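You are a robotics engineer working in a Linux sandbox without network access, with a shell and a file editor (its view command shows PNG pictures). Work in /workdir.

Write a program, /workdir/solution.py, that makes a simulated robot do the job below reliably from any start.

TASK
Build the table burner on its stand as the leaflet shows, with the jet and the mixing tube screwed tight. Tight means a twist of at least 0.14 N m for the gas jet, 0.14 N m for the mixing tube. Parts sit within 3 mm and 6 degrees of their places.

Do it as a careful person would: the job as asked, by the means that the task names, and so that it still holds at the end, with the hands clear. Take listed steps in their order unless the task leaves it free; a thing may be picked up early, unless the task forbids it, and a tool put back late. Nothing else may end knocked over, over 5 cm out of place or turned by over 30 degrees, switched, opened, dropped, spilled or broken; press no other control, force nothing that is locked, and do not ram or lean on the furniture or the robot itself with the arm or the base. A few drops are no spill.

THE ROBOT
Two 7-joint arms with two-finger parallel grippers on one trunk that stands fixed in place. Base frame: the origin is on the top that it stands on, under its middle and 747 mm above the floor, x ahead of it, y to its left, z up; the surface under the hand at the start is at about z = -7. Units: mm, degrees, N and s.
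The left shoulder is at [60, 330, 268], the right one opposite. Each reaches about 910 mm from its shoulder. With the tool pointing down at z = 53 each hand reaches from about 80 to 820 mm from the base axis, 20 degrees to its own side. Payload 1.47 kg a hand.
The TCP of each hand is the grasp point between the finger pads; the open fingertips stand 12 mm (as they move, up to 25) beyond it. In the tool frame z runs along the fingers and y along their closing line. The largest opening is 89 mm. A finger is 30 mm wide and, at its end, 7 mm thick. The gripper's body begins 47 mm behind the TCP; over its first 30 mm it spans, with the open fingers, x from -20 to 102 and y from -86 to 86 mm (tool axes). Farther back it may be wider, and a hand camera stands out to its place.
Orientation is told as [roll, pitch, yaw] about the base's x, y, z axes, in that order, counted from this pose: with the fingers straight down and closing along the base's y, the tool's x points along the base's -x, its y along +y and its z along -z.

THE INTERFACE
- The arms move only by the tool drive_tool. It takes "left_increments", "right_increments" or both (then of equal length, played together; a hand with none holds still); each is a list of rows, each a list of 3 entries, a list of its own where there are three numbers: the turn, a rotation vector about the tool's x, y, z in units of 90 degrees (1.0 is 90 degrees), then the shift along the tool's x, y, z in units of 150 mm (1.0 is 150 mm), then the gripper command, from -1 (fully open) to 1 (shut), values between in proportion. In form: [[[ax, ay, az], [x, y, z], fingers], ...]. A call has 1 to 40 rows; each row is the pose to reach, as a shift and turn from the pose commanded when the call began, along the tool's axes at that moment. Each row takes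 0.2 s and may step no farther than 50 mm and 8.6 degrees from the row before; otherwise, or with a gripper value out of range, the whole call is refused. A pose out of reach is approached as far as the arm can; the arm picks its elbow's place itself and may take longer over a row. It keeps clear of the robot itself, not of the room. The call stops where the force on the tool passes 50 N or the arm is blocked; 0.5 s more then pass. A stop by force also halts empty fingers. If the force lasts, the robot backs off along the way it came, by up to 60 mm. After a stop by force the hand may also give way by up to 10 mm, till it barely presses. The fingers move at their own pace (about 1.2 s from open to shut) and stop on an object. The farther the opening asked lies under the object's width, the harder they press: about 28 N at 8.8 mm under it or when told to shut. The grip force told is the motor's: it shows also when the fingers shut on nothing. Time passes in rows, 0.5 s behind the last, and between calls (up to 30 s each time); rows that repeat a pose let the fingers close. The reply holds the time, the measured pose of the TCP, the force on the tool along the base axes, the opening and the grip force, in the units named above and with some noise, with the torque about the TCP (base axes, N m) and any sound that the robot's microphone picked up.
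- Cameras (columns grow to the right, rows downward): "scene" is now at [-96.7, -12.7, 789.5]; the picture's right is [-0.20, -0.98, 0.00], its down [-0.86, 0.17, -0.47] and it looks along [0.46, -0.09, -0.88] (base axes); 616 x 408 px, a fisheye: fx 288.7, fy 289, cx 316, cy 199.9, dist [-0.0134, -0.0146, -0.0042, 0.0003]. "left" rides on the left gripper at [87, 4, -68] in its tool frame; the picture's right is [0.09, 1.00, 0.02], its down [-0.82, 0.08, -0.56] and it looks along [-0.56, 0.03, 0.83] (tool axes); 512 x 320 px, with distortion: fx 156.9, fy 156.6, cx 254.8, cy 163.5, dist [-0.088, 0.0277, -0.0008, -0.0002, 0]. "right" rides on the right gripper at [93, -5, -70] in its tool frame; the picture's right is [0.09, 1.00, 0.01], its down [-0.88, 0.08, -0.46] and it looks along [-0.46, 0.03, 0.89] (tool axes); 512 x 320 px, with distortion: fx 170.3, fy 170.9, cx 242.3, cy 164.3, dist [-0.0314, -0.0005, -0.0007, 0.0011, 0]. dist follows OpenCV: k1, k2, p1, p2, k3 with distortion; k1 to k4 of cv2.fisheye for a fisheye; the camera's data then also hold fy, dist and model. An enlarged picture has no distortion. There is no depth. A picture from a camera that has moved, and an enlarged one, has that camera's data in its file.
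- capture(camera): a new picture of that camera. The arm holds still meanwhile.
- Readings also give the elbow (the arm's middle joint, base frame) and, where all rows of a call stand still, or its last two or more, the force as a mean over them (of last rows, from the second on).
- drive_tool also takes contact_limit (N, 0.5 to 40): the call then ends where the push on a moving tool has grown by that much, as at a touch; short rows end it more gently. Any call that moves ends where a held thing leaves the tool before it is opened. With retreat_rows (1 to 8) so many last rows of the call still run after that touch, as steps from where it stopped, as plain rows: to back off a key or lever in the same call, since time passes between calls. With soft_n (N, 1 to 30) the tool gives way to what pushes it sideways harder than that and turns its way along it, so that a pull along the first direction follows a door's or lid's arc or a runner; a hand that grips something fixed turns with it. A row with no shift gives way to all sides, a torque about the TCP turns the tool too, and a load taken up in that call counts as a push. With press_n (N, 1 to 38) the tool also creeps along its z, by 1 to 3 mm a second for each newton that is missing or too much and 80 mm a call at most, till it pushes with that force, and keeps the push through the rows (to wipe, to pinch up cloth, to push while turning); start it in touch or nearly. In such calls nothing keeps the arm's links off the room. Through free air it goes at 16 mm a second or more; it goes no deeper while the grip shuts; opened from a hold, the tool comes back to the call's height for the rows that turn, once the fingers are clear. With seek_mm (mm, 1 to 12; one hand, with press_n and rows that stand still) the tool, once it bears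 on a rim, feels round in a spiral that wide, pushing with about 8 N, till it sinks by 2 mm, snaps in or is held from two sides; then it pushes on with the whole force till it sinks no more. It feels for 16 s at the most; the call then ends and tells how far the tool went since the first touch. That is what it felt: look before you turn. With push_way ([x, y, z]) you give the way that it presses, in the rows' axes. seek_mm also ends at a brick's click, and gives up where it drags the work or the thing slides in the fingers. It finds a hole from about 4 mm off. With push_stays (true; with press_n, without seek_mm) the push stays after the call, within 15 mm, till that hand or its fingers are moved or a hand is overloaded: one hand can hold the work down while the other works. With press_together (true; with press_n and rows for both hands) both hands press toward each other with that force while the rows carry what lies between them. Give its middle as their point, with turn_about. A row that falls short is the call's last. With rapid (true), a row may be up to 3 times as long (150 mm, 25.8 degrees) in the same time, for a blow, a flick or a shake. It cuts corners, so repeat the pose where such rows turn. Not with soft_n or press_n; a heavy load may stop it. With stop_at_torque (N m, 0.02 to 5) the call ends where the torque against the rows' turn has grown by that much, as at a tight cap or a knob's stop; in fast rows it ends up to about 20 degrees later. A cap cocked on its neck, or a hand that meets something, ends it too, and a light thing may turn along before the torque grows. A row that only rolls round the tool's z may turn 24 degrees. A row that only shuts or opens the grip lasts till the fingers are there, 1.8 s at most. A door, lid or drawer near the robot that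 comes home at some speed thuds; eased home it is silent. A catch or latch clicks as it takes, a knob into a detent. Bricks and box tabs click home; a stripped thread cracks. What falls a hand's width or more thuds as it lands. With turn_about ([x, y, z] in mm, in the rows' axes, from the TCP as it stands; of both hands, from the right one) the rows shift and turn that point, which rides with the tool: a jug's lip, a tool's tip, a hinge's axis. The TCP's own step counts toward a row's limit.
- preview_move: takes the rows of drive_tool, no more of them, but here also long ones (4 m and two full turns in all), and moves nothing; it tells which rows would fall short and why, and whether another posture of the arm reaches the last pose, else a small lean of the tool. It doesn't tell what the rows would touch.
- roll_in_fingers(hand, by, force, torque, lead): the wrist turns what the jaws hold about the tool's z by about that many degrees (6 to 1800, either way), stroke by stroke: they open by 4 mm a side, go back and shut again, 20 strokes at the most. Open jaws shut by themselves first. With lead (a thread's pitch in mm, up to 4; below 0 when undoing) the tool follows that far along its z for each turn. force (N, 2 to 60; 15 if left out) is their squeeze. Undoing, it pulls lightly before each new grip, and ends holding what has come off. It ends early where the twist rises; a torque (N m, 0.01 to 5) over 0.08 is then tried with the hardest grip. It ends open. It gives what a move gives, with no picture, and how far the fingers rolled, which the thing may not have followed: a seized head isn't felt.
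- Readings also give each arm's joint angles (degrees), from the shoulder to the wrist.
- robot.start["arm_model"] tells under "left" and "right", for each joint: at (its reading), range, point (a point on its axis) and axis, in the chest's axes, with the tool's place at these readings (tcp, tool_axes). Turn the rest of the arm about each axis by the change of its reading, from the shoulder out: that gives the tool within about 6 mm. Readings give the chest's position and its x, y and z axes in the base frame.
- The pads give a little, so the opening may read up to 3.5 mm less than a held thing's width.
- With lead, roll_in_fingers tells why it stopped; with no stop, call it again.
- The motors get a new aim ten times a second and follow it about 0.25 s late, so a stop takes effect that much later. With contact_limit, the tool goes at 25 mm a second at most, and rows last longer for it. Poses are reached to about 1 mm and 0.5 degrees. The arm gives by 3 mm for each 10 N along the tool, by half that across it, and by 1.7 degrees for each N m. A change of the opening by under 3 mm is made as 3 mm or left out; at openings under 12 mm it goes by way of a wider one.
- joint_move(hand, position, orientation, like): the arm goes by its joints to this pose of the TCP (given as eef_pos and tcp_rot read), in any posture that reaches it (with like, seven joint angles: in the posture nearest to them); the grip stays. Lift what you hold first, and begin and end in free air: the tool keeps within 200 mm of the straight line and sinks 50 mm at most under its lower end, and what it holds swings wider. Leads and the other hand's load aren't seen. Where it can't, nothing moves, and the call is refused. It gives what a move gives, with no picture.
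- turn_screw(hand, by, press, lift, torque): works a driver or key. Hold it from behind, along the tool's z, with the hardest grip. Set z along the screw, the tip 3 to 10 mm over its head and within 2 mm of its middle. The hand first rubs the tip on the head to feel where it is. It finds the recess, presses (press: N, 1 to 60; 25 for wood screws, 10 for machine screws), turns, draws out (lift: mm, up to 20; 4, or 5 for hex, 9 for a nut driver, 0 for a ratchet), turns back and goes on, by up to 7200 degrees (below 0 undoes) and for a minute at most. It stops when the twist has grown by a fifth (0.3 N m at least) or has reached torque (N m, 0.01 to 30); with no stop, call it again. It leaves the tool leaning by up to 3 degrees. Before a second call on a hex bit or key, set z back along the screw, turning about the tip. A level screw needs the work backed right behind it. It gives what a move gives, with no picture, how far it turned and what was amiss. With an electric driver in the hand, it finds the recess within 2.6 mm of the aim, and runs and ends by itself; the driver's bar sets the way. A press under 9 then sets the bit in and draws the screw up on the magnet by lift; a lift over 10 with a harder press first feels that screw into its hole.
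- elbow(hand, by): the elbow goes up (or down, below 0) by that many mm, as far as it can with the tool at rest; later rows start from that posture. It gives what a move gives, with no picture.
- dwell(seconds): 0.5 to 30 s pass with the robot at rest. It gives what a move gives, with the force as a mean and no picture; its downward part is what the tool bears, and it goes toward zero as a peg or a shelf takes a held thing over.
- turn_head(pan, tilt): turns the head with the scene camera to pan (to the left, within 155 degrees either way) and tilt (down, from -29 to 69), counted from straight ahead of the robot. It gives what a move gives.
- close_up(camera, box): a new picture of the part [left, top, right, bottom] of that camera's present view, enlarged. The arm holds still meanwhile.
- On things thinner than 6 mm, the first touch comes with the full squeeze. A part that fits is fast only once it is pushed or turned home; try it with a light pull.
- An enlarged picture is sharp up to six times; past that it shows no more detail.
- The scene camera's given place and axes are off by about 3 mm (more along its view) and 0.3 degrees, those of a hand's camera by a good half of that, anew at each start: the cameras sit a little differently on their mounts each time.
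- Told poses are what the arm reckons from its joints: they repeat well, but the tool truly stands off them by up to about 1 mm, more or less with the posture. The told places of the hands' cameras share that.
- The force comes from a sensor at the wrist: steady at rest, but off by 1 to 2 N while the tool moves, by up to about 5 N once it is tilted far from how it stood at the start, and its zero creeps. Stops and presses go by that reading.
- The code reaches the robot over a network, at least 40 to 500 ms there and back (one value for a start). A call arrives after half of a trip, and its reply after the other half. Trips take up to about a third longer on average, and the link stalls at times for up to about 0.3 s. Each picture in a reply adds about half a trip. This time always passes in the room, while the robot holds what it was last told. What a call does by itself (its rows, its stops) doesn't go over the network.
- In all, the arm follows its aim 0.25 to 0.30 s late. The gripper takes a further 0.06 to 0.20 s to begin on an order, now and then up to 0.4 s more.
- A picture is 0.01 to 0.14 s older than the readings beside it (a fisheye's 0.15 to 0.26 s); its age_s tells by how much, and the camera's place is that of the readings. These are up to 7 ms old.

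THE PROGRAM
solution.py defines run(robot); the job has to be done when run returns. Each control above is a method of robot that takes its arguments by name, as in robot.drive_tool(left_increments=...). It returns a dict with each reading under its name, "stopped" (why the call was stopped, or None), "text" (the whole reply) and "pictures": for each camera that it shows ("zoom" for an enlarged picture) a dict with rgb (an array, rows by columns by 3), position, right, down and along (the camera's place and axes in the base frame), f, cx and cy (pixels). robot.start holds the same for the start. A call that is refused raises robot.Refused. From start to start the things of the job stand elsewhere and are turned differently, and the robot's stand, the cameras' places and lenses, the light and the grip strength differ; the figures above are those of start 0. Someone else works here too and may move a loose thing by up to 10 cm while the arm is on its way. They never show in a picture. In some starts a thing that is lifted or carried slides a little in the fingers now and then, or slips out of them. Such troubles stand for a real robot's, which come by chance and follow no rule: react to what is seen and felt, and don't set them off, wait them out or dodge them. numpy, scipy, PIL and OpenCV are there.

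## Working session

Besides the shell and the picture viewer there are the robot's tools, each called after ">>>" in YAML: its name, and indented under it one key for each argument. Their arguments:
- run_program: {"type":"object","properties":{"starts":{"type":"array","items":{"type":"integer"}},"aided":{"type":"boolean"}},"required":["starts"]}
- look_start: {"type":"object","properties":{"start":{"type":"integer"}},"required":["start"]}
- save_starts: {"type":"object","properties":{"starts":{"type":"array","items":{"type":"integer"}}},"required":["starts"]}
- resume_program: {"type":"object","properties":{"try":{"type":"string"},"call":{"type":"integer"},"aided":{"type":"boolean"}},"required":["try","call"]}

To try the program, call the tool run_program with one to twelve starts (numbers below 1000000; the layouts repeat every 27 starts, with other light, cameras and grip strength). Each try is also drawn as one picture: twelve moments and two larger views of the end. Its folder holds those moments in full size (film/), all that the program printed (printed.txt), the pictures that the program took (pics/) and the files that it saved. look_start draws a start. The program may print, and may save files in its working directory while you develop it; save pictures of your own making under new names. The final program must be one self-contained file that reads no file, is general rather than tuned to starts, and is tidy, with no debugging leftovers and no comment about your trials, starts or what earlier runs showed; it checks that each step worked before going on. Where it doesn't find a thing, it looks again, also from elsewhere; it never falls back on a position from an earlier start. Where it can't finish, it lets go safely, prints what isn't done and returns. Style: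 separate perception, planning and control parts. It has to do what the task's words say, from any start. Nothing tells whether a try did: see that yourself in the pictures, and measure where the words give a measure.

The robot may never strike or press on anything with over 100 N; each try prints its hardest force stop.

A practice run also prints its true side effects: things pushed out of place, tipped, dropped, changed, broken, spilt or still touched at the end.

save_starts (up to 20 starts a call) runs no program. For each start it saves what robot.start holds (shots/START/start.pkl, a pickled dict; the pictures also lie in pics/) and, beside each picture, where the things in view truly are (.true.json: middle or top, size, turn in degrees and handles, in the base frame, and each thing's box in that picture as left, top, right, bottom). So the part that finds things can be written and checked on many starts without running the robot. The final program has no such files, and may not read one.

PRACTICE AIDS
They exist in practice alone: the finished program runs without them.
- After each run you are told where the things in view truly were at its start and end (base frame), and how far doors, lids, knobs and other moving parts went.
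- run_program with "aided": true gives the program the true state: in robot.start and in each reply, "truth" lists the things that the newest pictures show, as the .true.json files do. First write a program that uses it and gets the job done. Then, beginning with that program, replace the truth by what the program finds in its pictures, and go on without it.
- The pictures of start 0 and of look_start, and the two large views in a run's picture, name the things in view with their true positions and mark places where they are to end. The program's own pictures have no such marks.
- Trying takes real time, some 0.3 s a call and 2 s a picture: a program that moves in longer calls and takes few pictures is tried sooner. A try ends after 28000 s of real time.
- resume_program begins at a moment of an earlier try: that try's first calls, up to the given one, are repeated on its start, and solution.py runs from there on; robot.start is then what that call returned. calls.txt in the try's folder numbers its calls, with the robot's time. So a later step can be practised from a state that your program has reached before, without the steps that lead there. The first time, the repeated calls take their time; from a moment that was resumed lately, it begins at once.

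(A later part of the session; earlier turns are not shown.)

```bash
cd /workdir/dev/src; cat 10_head.py 20_catalog.py 30_perception.py
```

```text
"""Builds the table burner on its stand.

The file has five parts: the catalog of what is known about the parts, perception (pictures to
poses), planning (poses to collision-free arm postures), control (postures to robot calls) and
the job, which ties them together. Lengths are in mm and angles in degrees.
"""
import collections
import contextlib
import functools
import itertools
import math
from dataclasses import dataclass, field, replace

import cv2
import numpy as np
from scipy.spatial.transform import Rotation

UP = np.array([0.0, 0.0, 1.0])
SIDES = ("left", "right")


class Setback(Exception):
    """A step did not work out; it may be tried again."""


class NoWay(Setback):
    """A move cannot be made, and nothing has moved."""


def unit(vectors):
    vectors = np.asarray(vectors, float)
    return vectors / np.maximum(np.linalg.norm(vectors, axis=-1, keepdims=True), 1e-12)


def direction(azimuth, tilt=90.0):
    """The unit vector that leans from the vertical by tilt toward an azimuth."""
    azimuth, tilt = math.radians(azimuth), math.radians(tilt)
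    return np.array([math.cos(azimuth) * math.sin(tilt), math.sin(azimuth) * math.sin(tilt), math.cos(tilt)])


def angle_between(first, second):
    return math.degrees(math.acos(np.clip(unit(first) @ unit(second), -1, 1)))


def turn_about(axis, angle):
    return Rotation.from_rotvec(unit(axis) * angle, degrees=True).as_matrix()


def grid_around(centre, reach, step):
    """Points of a level square grid."""
    ticks = step * np.arange(-round(reach / step), round(reach / step) + 1)
    x, y = np.meshgrid(ticks, ticks)
    return centre + np.c_[x.ravel(), y.ravel(), np.zeros(x.size)]


@dataclass(frozen=True, eq=False)
class Frame:
    """A rigid pose. A part's frame has its origin in the middle of the foot and z along the axis."""
    origin: np.ndarray
    axes: np.ndarray = field(default_factory=lambda: np.eye(3))

    @classmethod
    def along(cls, origin, axis, toward=(0.6, 0.5, 0.4)):
        """The frame with z along axis, and x as near to toward as that allows."""
        axis = unit(axis)
        across = unit(np.cross(axis, toward))
        return cls(np.asarray(origin, float), np.c_[np.cross(across, axis), across, axis])

    @property
    def axis(self):
        return self.axes[:, 2]

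    def __matmul__(self, other):
        return Frame(self.to_world(other.origin), self.axes @ other.axes)

    def inverse(self):
        return Frame(-self.origin @ self.axes, self.axes.T)

    def to_world(self, points):
        return self.origin + points @ self.axes.T

    def to_local(self, points):
        return (points - self.origin) @ self.axes

    def at(self, height):
        return self.origin + height * self.axis

    def shifted(self, shift):
        return Frame(self.origin + shift, self.axes)

    def distance_to(self, other):
        return float(np.linalg.norm(other.origin - self.origin))

    def turn_to(self, other):
        """The rotation vector, in this frame's axes, that leads to the other frame."""
        return Rotation.from_matrix(self.axes.T @ other.axes).as_rotvec(degrees=True)

    def angle_to(self, other):
        return float(np.linalg.norm(self.turn_to(other)))

    def facing(self, toward):
        """This frame, rolled about its z so that x points as nearly as it can that way."""
        return Frame.along(self.origin, self.axis, toward)


# ----------------------------------------------------------------------------------------------
# Catalog: the parts at their nominal size. The true size is measured and applied as a scale.
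# ----------------------------------------------------------------------------------------------

@dataclass(frozen=True, eq=False)
class Part:
    name: str
    tint: tuple             # log red/green, blue/green and brightness, against the table
    outline: tuple          # closed (radius, height) section of the solid of revolution
    tilts: tuple = ()       # tilts, other than upright, at which it can lie on the table or a board's edge
    bands: tuple = ()       # (radius, from height, to height) of the walls to hold; the first is for fitting
    holes: tuple = ()       # wall radius, height and radius of its four air holes
    host: "Part" = None     # the part whose top it has to meet first
    seat: float = 0.0       # height of its foot over the stand's foot, once it is home
    threaded: bool = False
    reversible: bool = False


BRASS, STEEL, COPPER, GLASS = (0.26, -0.6, -0.35), (0.01, 0.0, 0.27), (0.42, -0.3, -0.35), (-0.08, 0.0, -0.1)
CLAY, WHITE, WOOD, IRON = (0.1, -0.1, 0.38), (0.03, -0.01, 0.3), (0.28, -0.3, -0.25), (0.01, 0.06, -0.23)

STAND = Part("burner stand", IRON,
             ((0, 0), (60.5, 0), (62, 2), (62, 11), (59, 14), (50, 15), (48, 17), (22, 19), (14, 24), (14, 26),
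              (11, 28), (11, 40), (13, 41), (13, 44), (5, 44), (5, 51), (4, 52), (0, 52)))
JET = Part("gas jet", STEEL,
           ((5, 0), (12.2, 0), (13, 0.8), (13, 12.2), (12.2, 13), (6, 13), (6, 20), (5, 21), (0, 21), (0, 10),
            (5, 10)),
           tilts=(90, 132), bands=((13, 3.5, 12),), host=STAND, seat=44, threaded=True)
TUBE = Part("mixing tube", BRASS,
            ((6, 0), (14.2, 0), (15, 0.8), (15, 10.2), (14.2, 11), (11, 11), (11, 31), (8, 35), (8, 62.2),
             (7.2, 63), (6.3, 63)),
            tilts=(98, 80, 110), bands=((11, 14, 31), (8, 36, 62), (15, 1.5, 10)), holes=(11, 21, 3.5),
            host=JET, seat=57, threaded=True)
SHUTTER = Part("air shutter", COPPER,
               ((11.4, 0), (14.3, 0), (14.3, 15), (14.8, 15.5), (14.8, 19.4), (14.3, 20), (11.4, 20)),
               tilts=(90,), bands=((14.7, 10, 20),), holes=(14.3, 9, 3), host=TUBE, seat=68)
GALLERY = Part("pierced gallery", BRASS,
               ((8.4, 0), (11.5, 0), (11.5, 13), (27.8, 15.5), (27.8, 31.5), (29, 34), (27, 34), (25.4, 31),
                (25.4, 18), (11.5, 18), (11.5, 36), (10, 36), (9, 34.8)),
               tilts=(86, 45, 180), bands=((28.9, 17, 34),), host=TUBE, seat=105)
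HEAD = Part("clay burner head", CLAY,
            ((0, 0), (8, 0), (8.5, 0.7), (8.5, 10), (11, 10), (11, 24.7), (10, 26), (0, 26)),
            tilts=(90, 180), bands=((11, 12.5, 25),), host=GALLERY, seat=131)
MANTLE = Part("tall mantle", WHITE,
              ((11.5, 0), (15, 0), (15, 13), (13.5, 13), (13, 24.5), (11, 35.5), (8.6, 45.6), (0, 52), (0, 47),
               (11.5, 13)),
              tilts=(100,), bands=((15, 2.5, 13),), host=HEAD, seat=148.5)
CHIMNEY = Part("glass chimney", GLASS, ((22.3, 0), (24.8, 0), (24.8, 110), (22.3, 110)),
               tilts=(90,), bands=((24.8, 70, 108),), host=GALLERY, seat=123, reversible=True)
PEG = Part("board peg", WOOD, ((0, 0), (7.5, 0), (7.5, 11), (0, 11)))
RING = Part("board ring", WOOD, ((10, 0), (17, 0), (17, 8), (10, 8)))

BUILD_ORDER = (JET, TUBE, SHUTTER, GALLERY, HEAD, MANTLE, CHIMNEY)
BOARD_SIDE, BOARD_HEIGHT = 200.0, 10.0
LEAFLET_DEPTH, LEAFLET_HEIGHT = 0.458, 0.633        # as shares of its width
THREAD_PITCH = 1.5


# ----------------------------------------------------------------------------------------------
# Perception: the edges that a solid of revolution would show are matched with a picture's edges.
# ----------------------------------------------------------------------------------------------

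class Solid:
    """A part at its true size."""

    def __init__(self, part, scale):
        self.corners, self.holes = scale * np.array(part.outline, float), scale * np.array(part.holes)
        self.sides = np.roll(self.corners, -1, 0) - self.corners
        ways = unit(self.sides)
        self.sharp = (np.sum(ways * np.roll(ways, 1, 0), 1) < 0.94) & (self.corners[:, 0] > 0)
        self.radius, self.length = self.corners.max(0)
        self.extent = math.hypot(self.radius, self.length / 2)
        self.opaque = part.tint is not GLASS
        self.faint_edge = 0.025 if self.opaque else 0.012

    def middle(self, pose):
        return pose.at(self.length / 2)

    def centred(self, middle, axis):
        return Frame.along(middle - axis * self.length / 2, axis)

    def reversed(self, pose):
        return Frame.along(pose.at(self.length), -pose.axis, pose.axes[:, 0])

    def depth_under_middle(self, axis):
        """How far the lowest point lies under the middle of the axis."""
        radii, heights = self.corners.T
        return float(np.max(radii * np.hypot(axis[0], axis[1]) - (heights - self.length / 2) * axis[2]))

    def distance(self, pose, points):
        """How far each point is from its surface; bores and hollows count as filled."""
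        local = pose.to_local(points)
        radial, height = np.hypot(local[..., :1], local[..., 1:2]), local[..., 2:]
        outer = self.sides[:, 1] > 0.9
        starts, ends = self.corners[outer], (self.corners + self.sides)[outer]
        sideways = radial - np.maximum(starts[:, 0], ends[:, 0])
        lengthwise = np.maximum(starts[:, 1] - height, height - ends[:, 1])
        outside = np.hypot(np.maximum(sideways, 0), np.maximum(lengthwise, 0))
        return np.min(outside + np.minimum(np.maximum(sideways, lengthwise), 0), axis=-1)

    def hides(self, pose, points, eye):
        """Which points it hides from the eye: their rays are cut with the cone of each side."""
        corners, sides, points = self.corners, self.sides, pose.to_local(points)
        rays = unit(pose.to_local(eye) - points)
        rise = np.where(abs(sides[:, 1]) < 1e-3, 1e-3, sides[:, 1])
        slope = sides[:, 0] / rise
        radius, growth = corners[:, 0] + slope * (points[:, 2:] - corners[:, 1]), slope * rays[:, 2:]
        a = np.sum(rays[:, :2] ** 2, 1, keepdims=True) - growth ** 2
        b = np.sum(points[:, :2] * rays[:, :2], 1, keepdims=True) - radius * growth
        c = np.sum(points[:, :2] ** 2, 1, keepdims=True) - radius ** 2
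        square = b * b - a * c
        travel = (np.multiply.outer((-1, 1), np.sqrt(np.maximum(square, 0))) - b) / (a + 1e-15)
        share = (points[:, 2:] + travel * rays[:, 2:] - corners[:, 1]) / rise
        return self.opaque & np.any((square >= 0) & (travel > 0.3) & (share >= 0) & (share <= 1), axis=(0, 2))

    def edges(self, pose, eye, step, screens=()):
        """Points on the rims and silhouettes that the eye sees past the screens, and the edges' directions."""
        facing = pose.facing(eye - pose.origin)
        eye_out, _, eye_up = facing.to_local(eye)
        rims = self.corners[self.sharp]
        rim, share = spread_evenly(np.clip(2 * np.pi * rims[:, 0] / step, 8, 160))
        round_angle = 2 * np.pi * share

        walls = (abs(self.sides[:, 1]) > 1.5) & (2 * self.corners[:, 0] + self.sides[:, 0] > 0)
        starts, sides = self.corners[walls], self.sides[walls]
        grazing = (starts[:, 0] + (eye_up - starts[:, 1]) * sides[:, 0] / sides[:, 1]) / max(eye_out, 1e-6)
        wall, share = spread_evenly(np.ceil(2 * np.hypot(*sides.T) / step) * (abs(grazing) < 1))
        on_wall, wall_angle = starts[wall] + share[:, None] * sides[wall], np.arccos(grazing[wall])

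        section, angle = np.r_[rims[rim], on_wall, on_wall], np.r_[round_angle, wall_angle, -wall_angle]
        lengthwise = np.r_[np.zeros((len(rim), 2)), sides[wall], sides[wall]]
        around = np.arange(len(angle)) < len(rim)
        cos, sin = np.cos(angle), np.sin(angle)
        points = facing.to_world(np.c_[section[:, 0] * cos, section[:, 0] * sin, section[:, 1]])
        ways = np.c_[lengthwise[:, 0] * cos - around * sin, lengthwise[:, 0] * sin + around * cos, lengthwise[:, 1]]
        ways = unit(ways) @ facing.axes.T

        foreshortening = np.linalg.norm(np.cross(ways, unit(points - eye)), axis=1)
        evenly = np.diff(np.floor(np.cumsum(foreshortening)), prepend=0) > 0
        points, ways = points[evenly], ways[evenly]
        seen = ~np.any([solid.hides(place, points, eye) for solid, place in ((self, pose), *screens)], axis=0)
        return points[seen], ways[seen]


def spread_evenly(counts):
    """For so many samples on each item: the item's index and the share along it, for every sample."""
    counts = counts.astype(int)
    items = np.repeat(np.arange(len(counts)), counts)
    return items, (np.arange(len(items)) - (np.cumsum(counts) - counts)[items] + 0.5) / counts[items]


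class View:
    """An undistorted picture, its camera's pose and its field of oriented edges."""
    BINS = 12               # edge directions told apart in a scan

    def __init__(self, picture, correction=Frame(np.zeros(3))):
        self.rgb = picture["rgb"]
        self.camera = camera_frame(picture) @ correction
        self.eye = self.camera.origin
        self.focal, self.centre = picture["f"], np.array([picture["cx"], picture["cy"]])
        self.size = np.array(self.rgb.shape[1::-1])
        smooth = cv2.GaussianBlur(self.rgb.astype(np.float32), (0, 0), 0.8)
        level = 32 * (cv2.GaussianBlur(smooth, (0, 0), 6) + 40)
        dx, dy = cv2.Scharr(smooth, -1, 1, 0) / level, cv2.Scharr(smooth, -1, 0, 1) / level
        doubled = np.dstack([(dx * dx - dy * dy).mean(2), 2 * (dx * dy).mean(2)])
        contrast = np.sqrt(np.linalg.norm(doubled, axis=2)) + 1e-6
        self.field = doubled / contrast[..., None]
        self.ridges = contrast * (contrast > 0.8 * cv2.dilate(contrast, np.ones((3, 3))))
        self._attention, self._widened = 1.0, {}

    def project(self, points):
        local = self.camera.to_local(points)
        return self.centre + self.focal * local[..., :2] / np.maximum(local[..., 2:], 1)

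    def cast(self, pixels, height):
        """Where the rays through pixels meet a level plane."""
        rays = np.c_[(pixels - self.centre) / self.focal, np.ones(len(pixels))] @ self.camera.axes.T
        return self.eye + rays * (height - self.eye[2]) / rays[:, 2:]

    def shows(self, points):
        pixels = self.project(points)
        return np.all((pixels > 2) & (pixels < self.size - 3), axis=-1)

    def index(self, points, shifts=None):
        """The rows and columns of the points' pixels; with shifts, one line of them for each shift."""
        local = np.float32(self.camera.to_local(points).T)
        if shifts is not None:
            local = local[:, None] + np.float32(shifts @ self.camera.axes).T[..., None]
        gain = np.float32(self.focal) / np.maximum(local[2], 1)
        return tuple(np.clip(local[k] * gain + np.float32(self.centre[k] + 0.5), 0, int(self.size[k]) - 1).astype(int)
                     for k in (1, 0))

    def pixel_size(self, point):
        return self.camera.to_local(point)[2] / self.focal

    def normals(self, points, ways):
        return unit((self.project(points + 0.01 * ways) - self.project(points))[:, ::-1] * (1, -1))

    def attend(self, weights):
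        """Sets how much the edge at each pixel counts in scans."""
        self._attention, self._widened = weights, {}

    def widened_edges(self, radius, faint):
        """For each edge direction, the strength of the best such edge within radius pixels."""
        if (radius, faint) not in self._widened:
            ways = unit(self.field).astype(np.float32)
            strength = self._attention * edge_strength(self.ridges, faint)
            kernel = cv2.getStructuringElement(cv2.MORPH_ELLIPSE, (2 * radius + 1,) * 2)
            layers = []
            for angle in 2 * np.pi * np.arange(self.BINS) / self.BINS:
                aligned = ways @ np.float32([np.cos(angle), np.sin(angle)])
                layer = cv2.dilate(strength * np.clip(4 * aligned - 2.7, 0, 1), kernel)
                layers.append(np.pad((255 * layer[1:-1, 1:-1]).astype(np.uint8), 1))
            self._widened[radius, faint] = np.stack(layers)
        return self._widened[radius, faint]

    def nearest_edges(self, pixels, normals, spread, faint):
        """The offset along each normal to the likeliest parallel edge, and a weight for that edge."""
        reach = math.ceil(2.5 * spread) + 1
        offsets = np.arange(-reach, reach + 0.1, 0.5)
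        probes = (pixels[:, None] + offsets[:, None] * normals[:, None]).astype(np.float32)
        found = cv2.remap(self.field, probes, None, cv2.INTER_CUBIC)
        x, y = normals[:, :1], normals[:, 1:]
        aligned = found[..., 0] * (x * x - y * y) + found[..., 1] * 2 * x * y
        before, here, after = aligned[:, :-2], aligned[:, 1:-1], aligned[:, 2:]
        peak = (here > before) & (here >= after) & (here > 0.7 * np.linalg.norm(found[:, 1:-1], axis=2))
        places = offsets[1:-1] + peak * 0.25 * (after - before) / np.maximum(2 * here - before - after, 1e-6)
        weights = peak * edge_strength(here, faint) * np.exp(-0.25 * (places / spread) ** 2)
        best = np.arange(len(pixels)), weights.argmax(1)
        return places[best], weights[best]

    def tints(self):
        """Log red/green, blue/green and brightness of each pixel, against the picture's prevailing colour."""
        logs = np.log(cv2.GaussianBlur(self.rgb.astype(np.float32), (0, 0), 1.5) + 4)
        red, green, blue = logs.transpose(2, 0, 1)
        tints = np.dstack([red - green, blue - green, green])
        covered = self.rgb.any(2)
        return (tints - np.median(tints[covered], axis=0)) * covered[..., None]


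def edge_strength(contrast, faint):
    """Maps the relative change of brightness per pixel to 0..1; a faint edge counts half."""
    return contrast ** 2 / (contrast ** 2 + faint ** 2)


def direction_bins(normals):
    """Each edge's direction bin, and weights that keep one direction from ruling a score."""
    bins = np.rint(np.arctan2(normals[:, 1], normals[:, 0]) / np.pi * View.BINS).astype(int) % View.BINS
    weights = 1 / (np.bincount(bins)[bins] + len(bins) / View.BINS)
    return bins, weights / weights.sum()


def camera_frame(picture):
    axes = np.c_[picture["right"], picture["down"], picture["along"]]
    return Frame(np.array(picture["position"], float), Rotation.from_matrix(axes).as_matrix())


def stitch(pictures):
    """Joins enlarged pictures that one camera took from one place."""
    focal = max(picture["f"] for picture in pictures)
    corners = np.array([(np.array(corner) - (picture["cx"], picture["cy"])) * focal / picture["f"]
                        for picture in pictures for corner in ((0, 0), picture["rgb"].shape[1::-1])])
    centre, size = -corners.min(0), tuple(int(extent) for extent in np.ptp(corners, axis=0))
    total = 0
    for picture in pictures:
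        gain = focal / picture["f"]
        warp = np.c_[gain * np.eye(2), centre - gain * np.array([picture["cx"], picture["cy"]])]
        weight = np.outer(*(np.bartlett(count + 2)[1:-1] for count in picture["rgb"].shape[:2]))[..., None]
        layers = np.dstack([picture["rgb"] * weight, weight]).astype(np.float32)
        total = total + cv2.warpAffine(layers, warp, size, flags=cv2.INTER_CUBIC)
    rgb = np.clip(total[..., :3] / np.maximum(total[..., 3:], 1e-9), 0, 255)
    return dict(pictures[0], rgb=rgb, f=focal, cx=centre[0], cy=centre[1])


@dataclass
class Sighting:
    pose: Frame
    score: float            # mean strength of the picture's edges along the expected ones, 0 to 1


def fit(view, solid, pose, slack, screens=()):
    """Moves pose until the solid's edges lie on the picture's.

    slack is how far the pose may plausibly be off: sideways, in height and in tilt.
    """
    stiffness = np.array([slack[0], slack[0], slack[1]] + [math.radians(slack[2])] * 3) ** -2.0
    start, change, score = pose, np.zeros(6), 0.0
    for spread in (1.5, 1.5, 1.0, 1.0, 0.7, 0.7, 0.5, 0.5, 0.4, 0.3):
        middle = solid.middle(pose)
        points, ways = solid.edges(pose, view.eye, 1.5, screens)
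        shown = view.shows(points)
        if shown.sum() < max(20, len(shown) / 2):
            return Sighting(pose, 0.0)
        points, normals = points[shown], view.normals(points, ways)[shown]
        reach = max(spread / view.pixel_size(middle), 0.6)
        offsets, weights = view.nearest_edges(view.project(points), normals, reach, solid.faint_edge)
        local = view.camera.to_local(points)
        across = np.c_[normals, -np.sum(normals * local[:, :2], 1) / local[:, 2]] @ view.camera.axes.T
        rows = np.c_[across, np.cross(points - middle, across)] * (weights / spread)[:, None]
        misses = offsets * local[:, 2] / view.focal * weights / spread
        change += np.linalg.solve(rows.T @ rows + np.diag(stiffness), rows.T @ misses - stiffness * change)
        pose = solid.centred(solid.middle(start) + change[:3], Rotation.from_rotvec(change[3:]).apply(start.axis))
        score = float(weights @ direction_bins(normals)[1])
    return Sighting(pose, score)


def scan(view, solid, axis, middles, step, screens=()):
    """The best two of many neighbouring places, step apart, by a rough edge score."""
    centre = middles.mean(0)
    points, ways = solid.edges(solid.centred(centre, axis), view.eye, solid.radius / 4, screens)
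    bins, weights = direction_bins(view.normals(points, ways))
    layers = view.widened_edges(max(1, round(0.4 * step / view.pixel_size(centre))), solid.faint_edge)
    scores = layers[(bins, *view.index(points, middles - centre))] @ np.float32(weights / 255)
    return [(float(scores[k]), middles[k], axis) for k in np.argsort(-scores)[:2]]


def shortlist(solid, scanned, count):
    return [solid.centred(middle, axis) for _, middle, axis in sorted(scanned, key=lambda hit: -hit[0])[:count]]


def is_standing(pose):
    return abs(pose.axis[2]) > math.cos(math.radians(6))


def resting_axes(solid, tilts):
    """The directions in which a solid's axis may point at these tilts, close enough together for a scan."""
    turns = round(solid.length * 0.5) + 18
    return [direction(360 * k / turns, tilt) for tilt in tilts for k in range(turns if tilt % 180 else 1)]


def best_of(sightings):
    return max(sightings, key=lambda sighting: sighting.score)


def locate(view, solid, guess, reach, slack, screens=()):
    """Finds the solid near a guess. reach is how far to search: across the view, along it and in tilt."""
    step = 2.0
    sight = Frame.along(solid.middle(guess), solid.middle(guess) - view.eye)
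    layers = [sight.to_world(grid_around(depth * UP, reach[0], step))
              for depth in np.linspace(-reach[1], reach[1], 2 * round(reach[1] / 5) + 1)]
    axes = [unit(guess.axes @ (np.radians(lean) + UP)) for lean in grid_around(np.zeros(3), reach[2], 6)]
    scanned = [hit for layer in layers for axis in axes for hit in scan(view, solid, axis, layer, step, screens)]
    best = best_of(fit(view, solid, pose, slack, screens) for pose in (guess, *shortlist(solid, scanned, 5)))
    return Sighting(best.pose.facing(guess.axes[:, 0]), best.score)


def locate_any_way_up(view, solid, tilts, guess, reach):
    """Finds the solid, at whichever of the tilts, on the level on which the guess rests."""
    step = 2.0
    floor = grid_around(solid.middle(guess) - UP * solid.depth_under_middle(guess.axis), reach, step)
    poses = []
    for tilt in tilts:
        scanned = [hit for axis in resting_axes(solid, (tilt,))
                   for hit in scan(view, solid, axis, floor + UP * solid.depth_under_middle(axis), step)[:1]]
        poses += shortlist(solid, scanned, 4)
    return best_of(fit(view, solid, pose, (5, 3, 8)) for pose in poses)


def find_holes(view, solid, pose):
    """Rolls the pose about its axis so that its x points at one of the four air holes."""
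    wall, height, size = solid.holes
    facing = pose.facing(view.eye - pose.origin)
    bearings, around = np.meshgrid(np.radians(range(-60, 60)), np.radians(range(0, 360, 15)), indexing="ij")
    angle = bearings + np.arcsin(size * np.cos(around) / wall)
    rims = facing.to_world(np.dstack([wall * np.cos(angle), wall * np.sin(angle), height + size * np.sin(around)]))
    points, ways = rims.reshape(-1, 3), unit(np.roll(rims, -1, 1) - np.roll(rims, 1, 1)).reshape(-1, 3)
    spread = max(0.25 / view.pixel_size(pose.at(height)), 0.6)
    _, weights = view.nearest_edges(view.project(points), view.normals(points, ways), spread, solid.faint_edge)
    scores = weights.reshape(bearings.shape).mean(1)
    bearing = math.degrees(bearings[scores.argmax(), 0])
    return Sighting(pose.facing(facing.axes @ direction(bearing)), float(scores.max()))


def orient_by_holes(view, solid, pose):
    """The pose with its x at an air hole, and end for end if the holes clearly say so."""
    as_is, other_way = find_holes(view, solid, pose), find_holes(view, solid, solid.reversed(pose))
    return best_of([Sighting(pose, 0.35), as_is, Sighting(other_way.pose, 0.7 * other_way.score)]).pose


def calibrate(looks):
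    """Solves for the hand cameras' mounting errors from several looks at one thing.

    A look is the camera's number, its told frame, and the thing's place in that frame as found with its nominal
    size. Returns the thing's place, its scale, the cameras' corrections and the worst miss.
    """
    leeway = np.r_[[1e3] * 3, 0.1, ([1.5] * 3 + [0.003] * 3) * len(SIDES)]
    rows, values = [np.diag(1 / leeway)], [(np.arange(len(leeway)) == 3) / leeway]
    for number, camera, sight in looks:
        weight = np.diag([4.0, 4.0, 2.0]) @ Frame.along(sight, sight).axes.T
        mounting = np.kron(np.eye(len(SIDES))[number], np.c_[-np.eye(3), np.cross(np.eye(3), sight)])
        rows.append(weight @ np.c_[camera.axes.T, -sight, mounting])
        values.append(weight @ camera.axes.T @ camera.origin)
    solution = np.linalg.lstsq(np.concatenate(rows), np.concatenate(values), rcond=None)[0]
    miss = max(np.linalg.norm(row @ solution - value) / 4 for row, value in zip(rows[1:], values[1:]))
    errors = solution[4:].reshape(-1, 6)
    corrections = [Frame(error[:3], Rotation.from_rotvec(error[3:]).as_matrix()) for error in errors]
    return solution[:3], float(solution[3]), corrections, miss


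def likeness(tints, part):
    """How well each tint suits the part's material, 0 to 1."""
    if part.tint is GLASS:
        return np.clip(-tints[..., 0] / 0.025, 0, 1)
    tint = np.float32(part.tint)
    leeway = np.float32([0.07, 0.08, 0.3]) + np.float32([0.15, 0.3, 0.5]) * np.hypot(*tint[:2])
    return np.exp(-0.5 * np.sum(((tints - tint) / leeway) ** 2, -1))
```

```bash
cd /workdir/dev/src; cat 35_survey.py 50_control.py
```

```text
@dataclass
class Slab:
    """A rectangular footprint on the table; x of its frame points away from the robot."""
    frame: Frame
    depth: float
    width: float

    def outside_by(self, points):
        local = self.frame.to_local(points)
        return np.maximum(abs(local[..., 0]) - self.depth / 2, abs(local[..., 1]) - self.width / 2)


class Bench:
    """What is known about the workplace."""

    def __init__(self):
        self.scale, self.table = 1.0, -5.0
        self.boards, self.leaflet = [], None
        self.poses, self.built = {}, []

    def solid(self, part):
        return Solid(part, self.scale)

    def middle(self, part):
        return self.solid(part).middle(self.poses[part])

    def others(self, *parts):
        """The solids and poses of all things but these."""
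        return [(self.solid(other), pose) for other, pose in self.poses.items() if other not in parts]

    def seat(self, part):
        """Where the part's foot is once it is home."""
        return self.poses[STAND].at(part.seat * self.scale)

    def mouth(self, part):
        """The middle of its host's top, where the part's foot has to enter."""
        return self.seat(part.host) + self.solid(part.host).length * UP

    def burner_top(self):
        return max(self.seat(part)[2] + self.solid(part).length for part in (STAND, *self.built))

    def move_stand(self, foot):
        shift = (foot - self.poses[STAND].origin) * (1, 1, 0)
        for part in (STAND, *self.built):
            self.poses[part] = self.poses[part].shifted(shift)

    def is_over_seat(self, part, height):
        """Whether the part stands straight on the burner's axis, no more than height over its seat."""
        pose = self.poses.get(part)
        if pose is None:
            return False
        x, y, z = pose.origin - self.seat(part)
        return math.hypot(x, y) < 3 and -3.5 < z < height and angle_between(pose.axis, UP) < 5.5

    def is_seated(self, part):
        return self.is_over_seat(part, 2.5)

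    def is_placed(self, part):
        """Whether the part is seated, or stands on its thread."""
        return self.is_over_seat(part, self.mouth(part)[2] - self.seat(part)[2] - 1 if part.threaded else 2.5)

    def ground(self, points):
        """The height of the table or board under each point."""
        on_board = np.zeros(points.shape[:-1], bool)
        for board in self.boards:
            on_board |= board.outside_by(points) < 0
        return self.table + on_board * BOARD_HEIGHT * self.scale


class Survey:
    """Finds things in a view of the whole table or a large part of it."""
    REGION = ((40, 680), (-660, 660))
    STEP, TILE, SHORTLIST = 2.5, 80.0, 18
    LEAST, SURE = 0.28, 0.42        # scores

    def __init__(self, view, bench):
        self.view, self.bench, self.tints = view, bench, view.tints()
        x, y = np.meshgrid(*(np.arange(low, high, self.STEP) for low, high in self.REGION))
        spots = np.c_[x.ravel(), y.ravel(), np.full(x.size, bench.table)]
        self.spots = spots[view.shows(spots)]
        self.pixel = view.pixel_size(self.spots.mean(0))
        self.unexplained = np.ones(view.ridges.shape, np.float32)

    def _patches(self, mask, height):
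        """The convex outlines, on a level plane, of the mask's large patches; largest first."""
        kernel = np.ones((round(14 / self.pixel) | 1,) * 2, np.uint8)
        mask = cv2.medianBlur(mask.astype(np.uint8), 5)
        mask = cv2.morphologyEx(cv2.morphologyEx(mask, cv2.MORPH_CLOSE, kernel), cv2.MORPH_OPEN, kernel)
        contours, _ = cv2.findContours(mask, cv2.RETR_EXTERNAL, cv2.CHAIN_APPROX_SIMPLE)
        return [self.view.cast(cv2.approxPolyDP(cv2.convexHull(contour), 6, True)[:, 0], height)
                for contour in sorted(contours, key=cv2.contourArea, reverse=True)
                if cv2.contourArea(contour) * self.pixel ** 2 > 100 ** 2]

    def boards(self):
        felt = (self.tints[..., 1] - self.tints[..., 0] > 0.15) & (self.tints[..., 2] < 0)
        side, found = BOARD_SIDE * self.bench.scale, []
        for outline in self._patches(felt, self.bench.table + BOARD_HEIGHT):
            centre, size, angle = cv2.minAreaRect(outline[:, :2].astype(np.float32))
            if 0.6 * side < min(size) and max(size) < 1.4 * side:
                found.append(Slab(Frame(np.r_[centre, self.bench.table], turn_about(UP, angle)), side, side))
        return found

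    def leaflet(self):
        """The leaflet's footprint, from the lower edge of its bright sheet at the back of the table."""
        back = self.spots[(self.spots[:, 0] > self.REGION[0][1] - 120) & (abs(self.spots[:, 1]) < 200)]
        paper = np.percentile(self.tints[self.view.index(back)][:, 2], 75)
        for outline in self._patches(self.tints[..., 2] > 0.7 * paper, self.bench.table):
            spans = np.roll(outline, -1, 0) - outline
            middles = outline + spans / 2
            for k in np.flatnonzero(middles[:, 0] < outline[:, 0].mean()):
                width = np.linalg.norm(spans[k])
                if 250 < width < 550 and abs(spans[k, 1]) > 0.9 * width and middles[k, 0] > 300:
                    away = unit(np.cross(spans[k], UP)) * np.sign(spans[k, 1])
                    front = Frame.along(middles[k], UP, away)
                    corners = front.to_local(outline)
                    ends = corners[corners[:, 0] < 25, 1]
                    width = np.ptp(ends)
                    centre = front.to_world(np.array([LEAFLET_DEPTH * width, ends.min() + ends.max(), 0]) / 2)
                    return Slab(Frame(centre, front.axes), LEAFLET_DEPTH * width, width)
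        return None

    def account_for(self, part, pose):
        """Takes a found thing's edges out of later searches."""
        points, _ = self.bench.solid(part).edges(pose, self.view.eye, 3.0)
        cv2.fillConvexPoly(self.unexplained, cv2.convexHull(np.int32(self.view.project(points) + 0.5)), 0)

    def _likely_spots(self, solid, suited, count):
        """The places round which the picture has the most edges on suited pixels."""
        window = (round(2.4 * solid.radius / self.pixel) | 1,) * 2
        evidence = cv2.blur(edge_strength(self.view.ridges, solid.faint_edge) * suited, window)
        spots = self.spots[self.bench.leaflet.outside_by(self.spots) > 0]
        spots[:, 2] = self.bench.ground(spots)
        strengths = evidence[self.view.index(spots + UP * min(solid.radius, solid.length / 2))]
        return spots[np.argsort(-strengths)[:count]]

    def check(self, part, pose):
        """Fits the part from a pose, and scores it by its edges and its colour."""
        solid = self.bench.solid(part)
        sighting = fit(self.view, solid, pose, (5, 0.5, 0.1 if is_standing(pose) else 8))
        middle = solid.middle(sighting.pose)
        points, _ = solid.edges(sighting.pose, self.view.eye, 2.0)
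        tint = np.median(self.tints[self.view.index(middle + 0.85 * (points - middle))], axis=0)
        return Sighting(sighting.pose, sighting.score * float(0.5 + 0.5 * likeness(tint, part)))

    def sightings(self, part, tilts):
        """The best matches for the part at any of the tilts."""
        solid = self.bench.solid(part)
        axes = resting_axes(solid, tilts)
        suited = np.float32(likeness(self.tints, part)) * self.unexplained
        self.view.attend(cv2.dilate(np.minimum(0.3 * self.unexplained + 1.5 * suited, 1), np.ones((3, 3))))
        spots = self._likely_spots(solid, suited, 4000 if solid.opaque and len(axes) > 1 else 20000)
        tiles = np.floor(spots[:, :2] / self.TILE) @ (1, 1000)
        scanned = []
        for tile in np.unique(tiles):
            hits = [hit for axis in axes for hit in
                    scan(self.view, solid, axis, spots[tiles == tile] + UP * solid.depth_under_middle(axis), self.STEP)]
            scanned += sorted(hits, key=lambda hit: -hit[0])[:self.SHORTLIST // 3]
        return [self.check(part, pose) for pose in shortlist(solid, scanned, self.SHORTLIST)]

    def find(self, part):
        """The likeliest sighting of the part. A thing that is still in its last place is not searched for."""
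        known, found = self.bench.poses.get(part), []
        if known:
            again = self.check(part, known)
            if again.pose.distance_to(known) < 6:
                found.append(Sighting(known, again.score))
                if again.score > self.SURE:
                    return found[0]
        found += self.sightings(part, (0,))
        if part.tilts and best_of(found).score < 0.6:
            found += [Sighting(lying.pose, 0.9 * lying.score) for lying in self.sightings(part, part.tilts)]
        return best_of(found)


# ----------------------------------------------------------------------------------------------
# Control: the calls to the robot, and what its replies tell.
# ----------------------------------------------------------------------------------------------

TOOL_AT_ZERO = np.diag([-1.0, 1.0, -1.0])


class Camera:
    """Takes enlarged pictures of places in the room."""

    def __init__(self, robot, name):
        self.robot, self.name, self.lens = robot, name, robot.start["pictures"][name]
        self.correction = Frame(np.zeros(3))

    def enlarge(self, frame, point, reach):
        """A picture of all within reach of the point, with the camera standing at frame."""
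        facing = Frame.along(point, point - frame.origin, frame.axes[:, 0])
        local = frame.to_local(facing.to_world(reach * np.array([direction(angle) for angle in range(0, 360, 45)])))
        off_axis = np.minimum(np.arctan2(np.hypot(local[:, 0], local[:, 1]), local[:, 2]), 1.1)
        radius = off_axis if self.lens["model"] == "fisheye" else np.tan(off_axis)
        radius = radius * (1 + self.lens["dist"][0] * np.minimum(radius, 1) ** 2)
        pixels = (self.lens["cx"], self.lens["cy"]) + self.lens["f"] * radius[:, None] * unit(local[:, :2])
        size = np.array(self.lens["rgb"].shape[1::-1])
        low = np.clip(pixels.min(0), 0, size - 24)
        box = [int(edge) for edge in (*low, *np.clip(pixels.max(0), low + 24, size))]
        return self.robot.close_up(camera=self.name, box=box)["pictures"]["zoom"]


class Arm:
    """One arm with its gripper and hand camera."""

    def __init__(self, robot, side):
        start = robot.start
        self.robot, self.side, self.camera = robot, side, Camera(robot, side)
        self.chain = Chain(start["arm_model"][side],
                           Frame(np.array(start["chest position"]), np.array(start["chest axes"]).T))
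        self._read(start)
        self.asked_opening, self.grip = self.opening, None
        self.mount = self.tool.inverse() @ camera_frame(self.camera.lens)

    def _read(self, reply):
        """Takes in a reply's readings; returns why the call was stopped, if it was."""
        def reading(name):
            return np.array(reply[f"{self.side}_{name}"], float)

        turn = Rotation.from_euler("xyz", reading("tcp_rot"), degrees=True).as_matrix()
        self.tool = Frame(reading("eef_pos"), turn @ TOOL_AT_ZERO)
        self.posture, self.force = reading("joint angles"), reading("ft_force")
        self.opening, self.squeeze = float(reading("grip_width")), float(reading("grasp_force"))
        return reply["stopped"]

    def _call(self, control, **arguments):
        try:
            return self._read(control(**arguments))
        except self.robot.Refused as refusal:
            raise NoWay(f"the robot refused a move: {refusal}") from refusal

    def _rows(self, goal, step):
        shift, turn = self.tool.to_local(goal.origin), self.tool.turn_to(goal)
        count = int(np.clip(math.ceil(max(np.linalg.norm(shift) / step, np.linalg.norm(turn) / 6)), 1, 38))
        fingers = float(np.clip(1 - 2 * self.asked_opening / FULL_OPENING, -1, 1))
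        return [[(turn * share / 90).tolist(), (shift * share / 150).tolist(), fingers]
                for share in np.arange(1, count + 1) / count]

    def _drive(self, rows, **options):
        return self._call(self.robot.drive_tool, **{f"{self.side}_increments": rows}, **options)

    def holds(self):
        return self.squeeze > 3

    def settle(self, seconds=0.5):
        self._call(self.robot.dwell, seconds=seconds)

    def can_glide(self, goal):
        reply = self.robot.preview_move(**{f"{self.side}_increments": self._rows(goal, 30)})
        return "fall short" not in reply["text"]

    def glide(self, goal, step=25.0):
        """Moves the tool in a straight line through free air."""
        for leeway in (1.5, 4):
            rows = self._rows(goal, step)
            stopped = self._drive(rows + rows[-1:])
            if stopped:
                raise Setback(f"the {self.side} hand was stopped: {stopped}")
            if self.tool.distance_to(goal) < leeway:
                return
        raise Setback(f"the {self.side} hand fell short")

    def feel(self, goal, force, step):
        """Moves the tool in a straight line, but stops at a push of that force; tells whether it stopped."""
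        rows = self._rows(goal, step)
        return bool(self._drive(rows + rows[-1:], contact_limit=force))

    def swing(self, posture):
        """Goes to a posture by the joints."""
        goal = self.chain.tool(posture)
        orientation = Rotation.from_matrix(goal.axes @ TOOL_AT_ZERO).as_euler("xyz", degrees=True)
        stopped = self._call(self.robot.joint_move, hand=self.side, position=goal.origin.tolist(),
                             orientation=orientation.tolist(), like=[float(angle) for angle in posture])
        if stopped or self.tool.distance_to(goal) > 10:
            raise Setback(f"the {self.side} arm was stopped: {stopped}")

    def set_opening(self, opening):
        self.asked_opening = min(opening, FULL_OPENING)
        self._drive(self._rows(self.tool, 1) * 3)

    def screw(self, angle, torque):
        """Turns what stands between the jaws on its thread; tells whether the twist rose to the torque."""
        stopped = self._call(self.robot.roll_in_fingers, hand=self.side, by=angle, torque=torque,
                             lead=math.copysign(THREAD_PITCH, angle))
        self.asked_opening = self.opening
        return "rose to the torque" in (stopped or "")

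    def look(self, point, reach):
        return View(self.camera.enlarge(self.tool @ self.mount, point, reach), self.camera.correction)


class Motion:
    """Carries out the planner's moves, with one arm at work and the other out of the way."""

    def __init__(self, robot, bench):
        self.bench, self.arms = bench, {side: Arm(robot, side) for side in SIDES}
        self.planner = Planner(bench, {side: arm.chain for side, arm in self.arms.items()},
                               lambda side: self.arms[side].posture)

    def _load(self, arm):
        """The balls that cover the hand and what it holds, and the held part."""
        balls = hand_balls(arm.opening, fingertip_reach(arm.opening))
        if not arm.grip:
            return balls, None
        return np.r_[balls, solid_balls(self.bench.solid(arm.grip.part), arm.grip.in_hand)], arm.grip.part

    def travel(self, arm, posture):
        for stop in self.planner.route(arm.side, posture, *self._load(arm)):
            arm.swing(stop)

    def park(self, *arms):
        """Swings the arms to the sides, where they hide nothing from the scene camera."""
        for arm in arms or self.arms.values():
            goal = np.r_[PARK_POSTURE, np.clip(arm.posture[6], -150, 150)]
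            if abs(goal - arm.posture)[:6].max() < 10:
                continue
            if self.bench.leaflet:
                self.travel(arm, goal)
            else:
                arm.swing(goal)

    def enter(self, moves, purpose):
        """Goes to the entry of the first move that works out; returns the arm and that move."""
        tried = []
        for move in moves:
            if len(tried) == 8:
                break
            if any(side == move.side and abs(posture - move.posture).max() < 15 for side, posture in tried):
                continue
            tried.append((move.side, move.posture))
            arm = self.arms[move.side]
            self.park(*(other for other in self.arms.values() if other is not arm))
            with contextlib.suppress(NoWay):
                self._go_to_entry(arm, move)
                if move.goal is move.entry or arm.can_glide(move.goal):
                    return arm, move
        raise NoWay(f"neither arm can {purpose}")

    def _go_to_entry(self, arm, move):
        distance, angle = arm.tool.distance_to(move.entry), arm.tool.angle_to(move.entry)
        if distance > 20 or angle > 20 or abs(arm.posture - move.posture).max() > 25:
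            self.travel(arm, move.posture)
            arm.settle()
        elif distance > 3 or angle > 2:
            arm.glide(move.entry)

    def withdraw(self, arm):
        """Takes the hand straight out of the work: upward with a load, else back along its fingers."""
        balls, part = self._load(arm)
        arm.glide(self.planner.way_out(arm.tool, balls, UP if part else -arm.tool.axis, part), 12)

    def release(self, arm):
        arm.set_opening(arm.grip.width + JAW_PLAY)
        arm.grip = None
        self.withdraw(arm)
```

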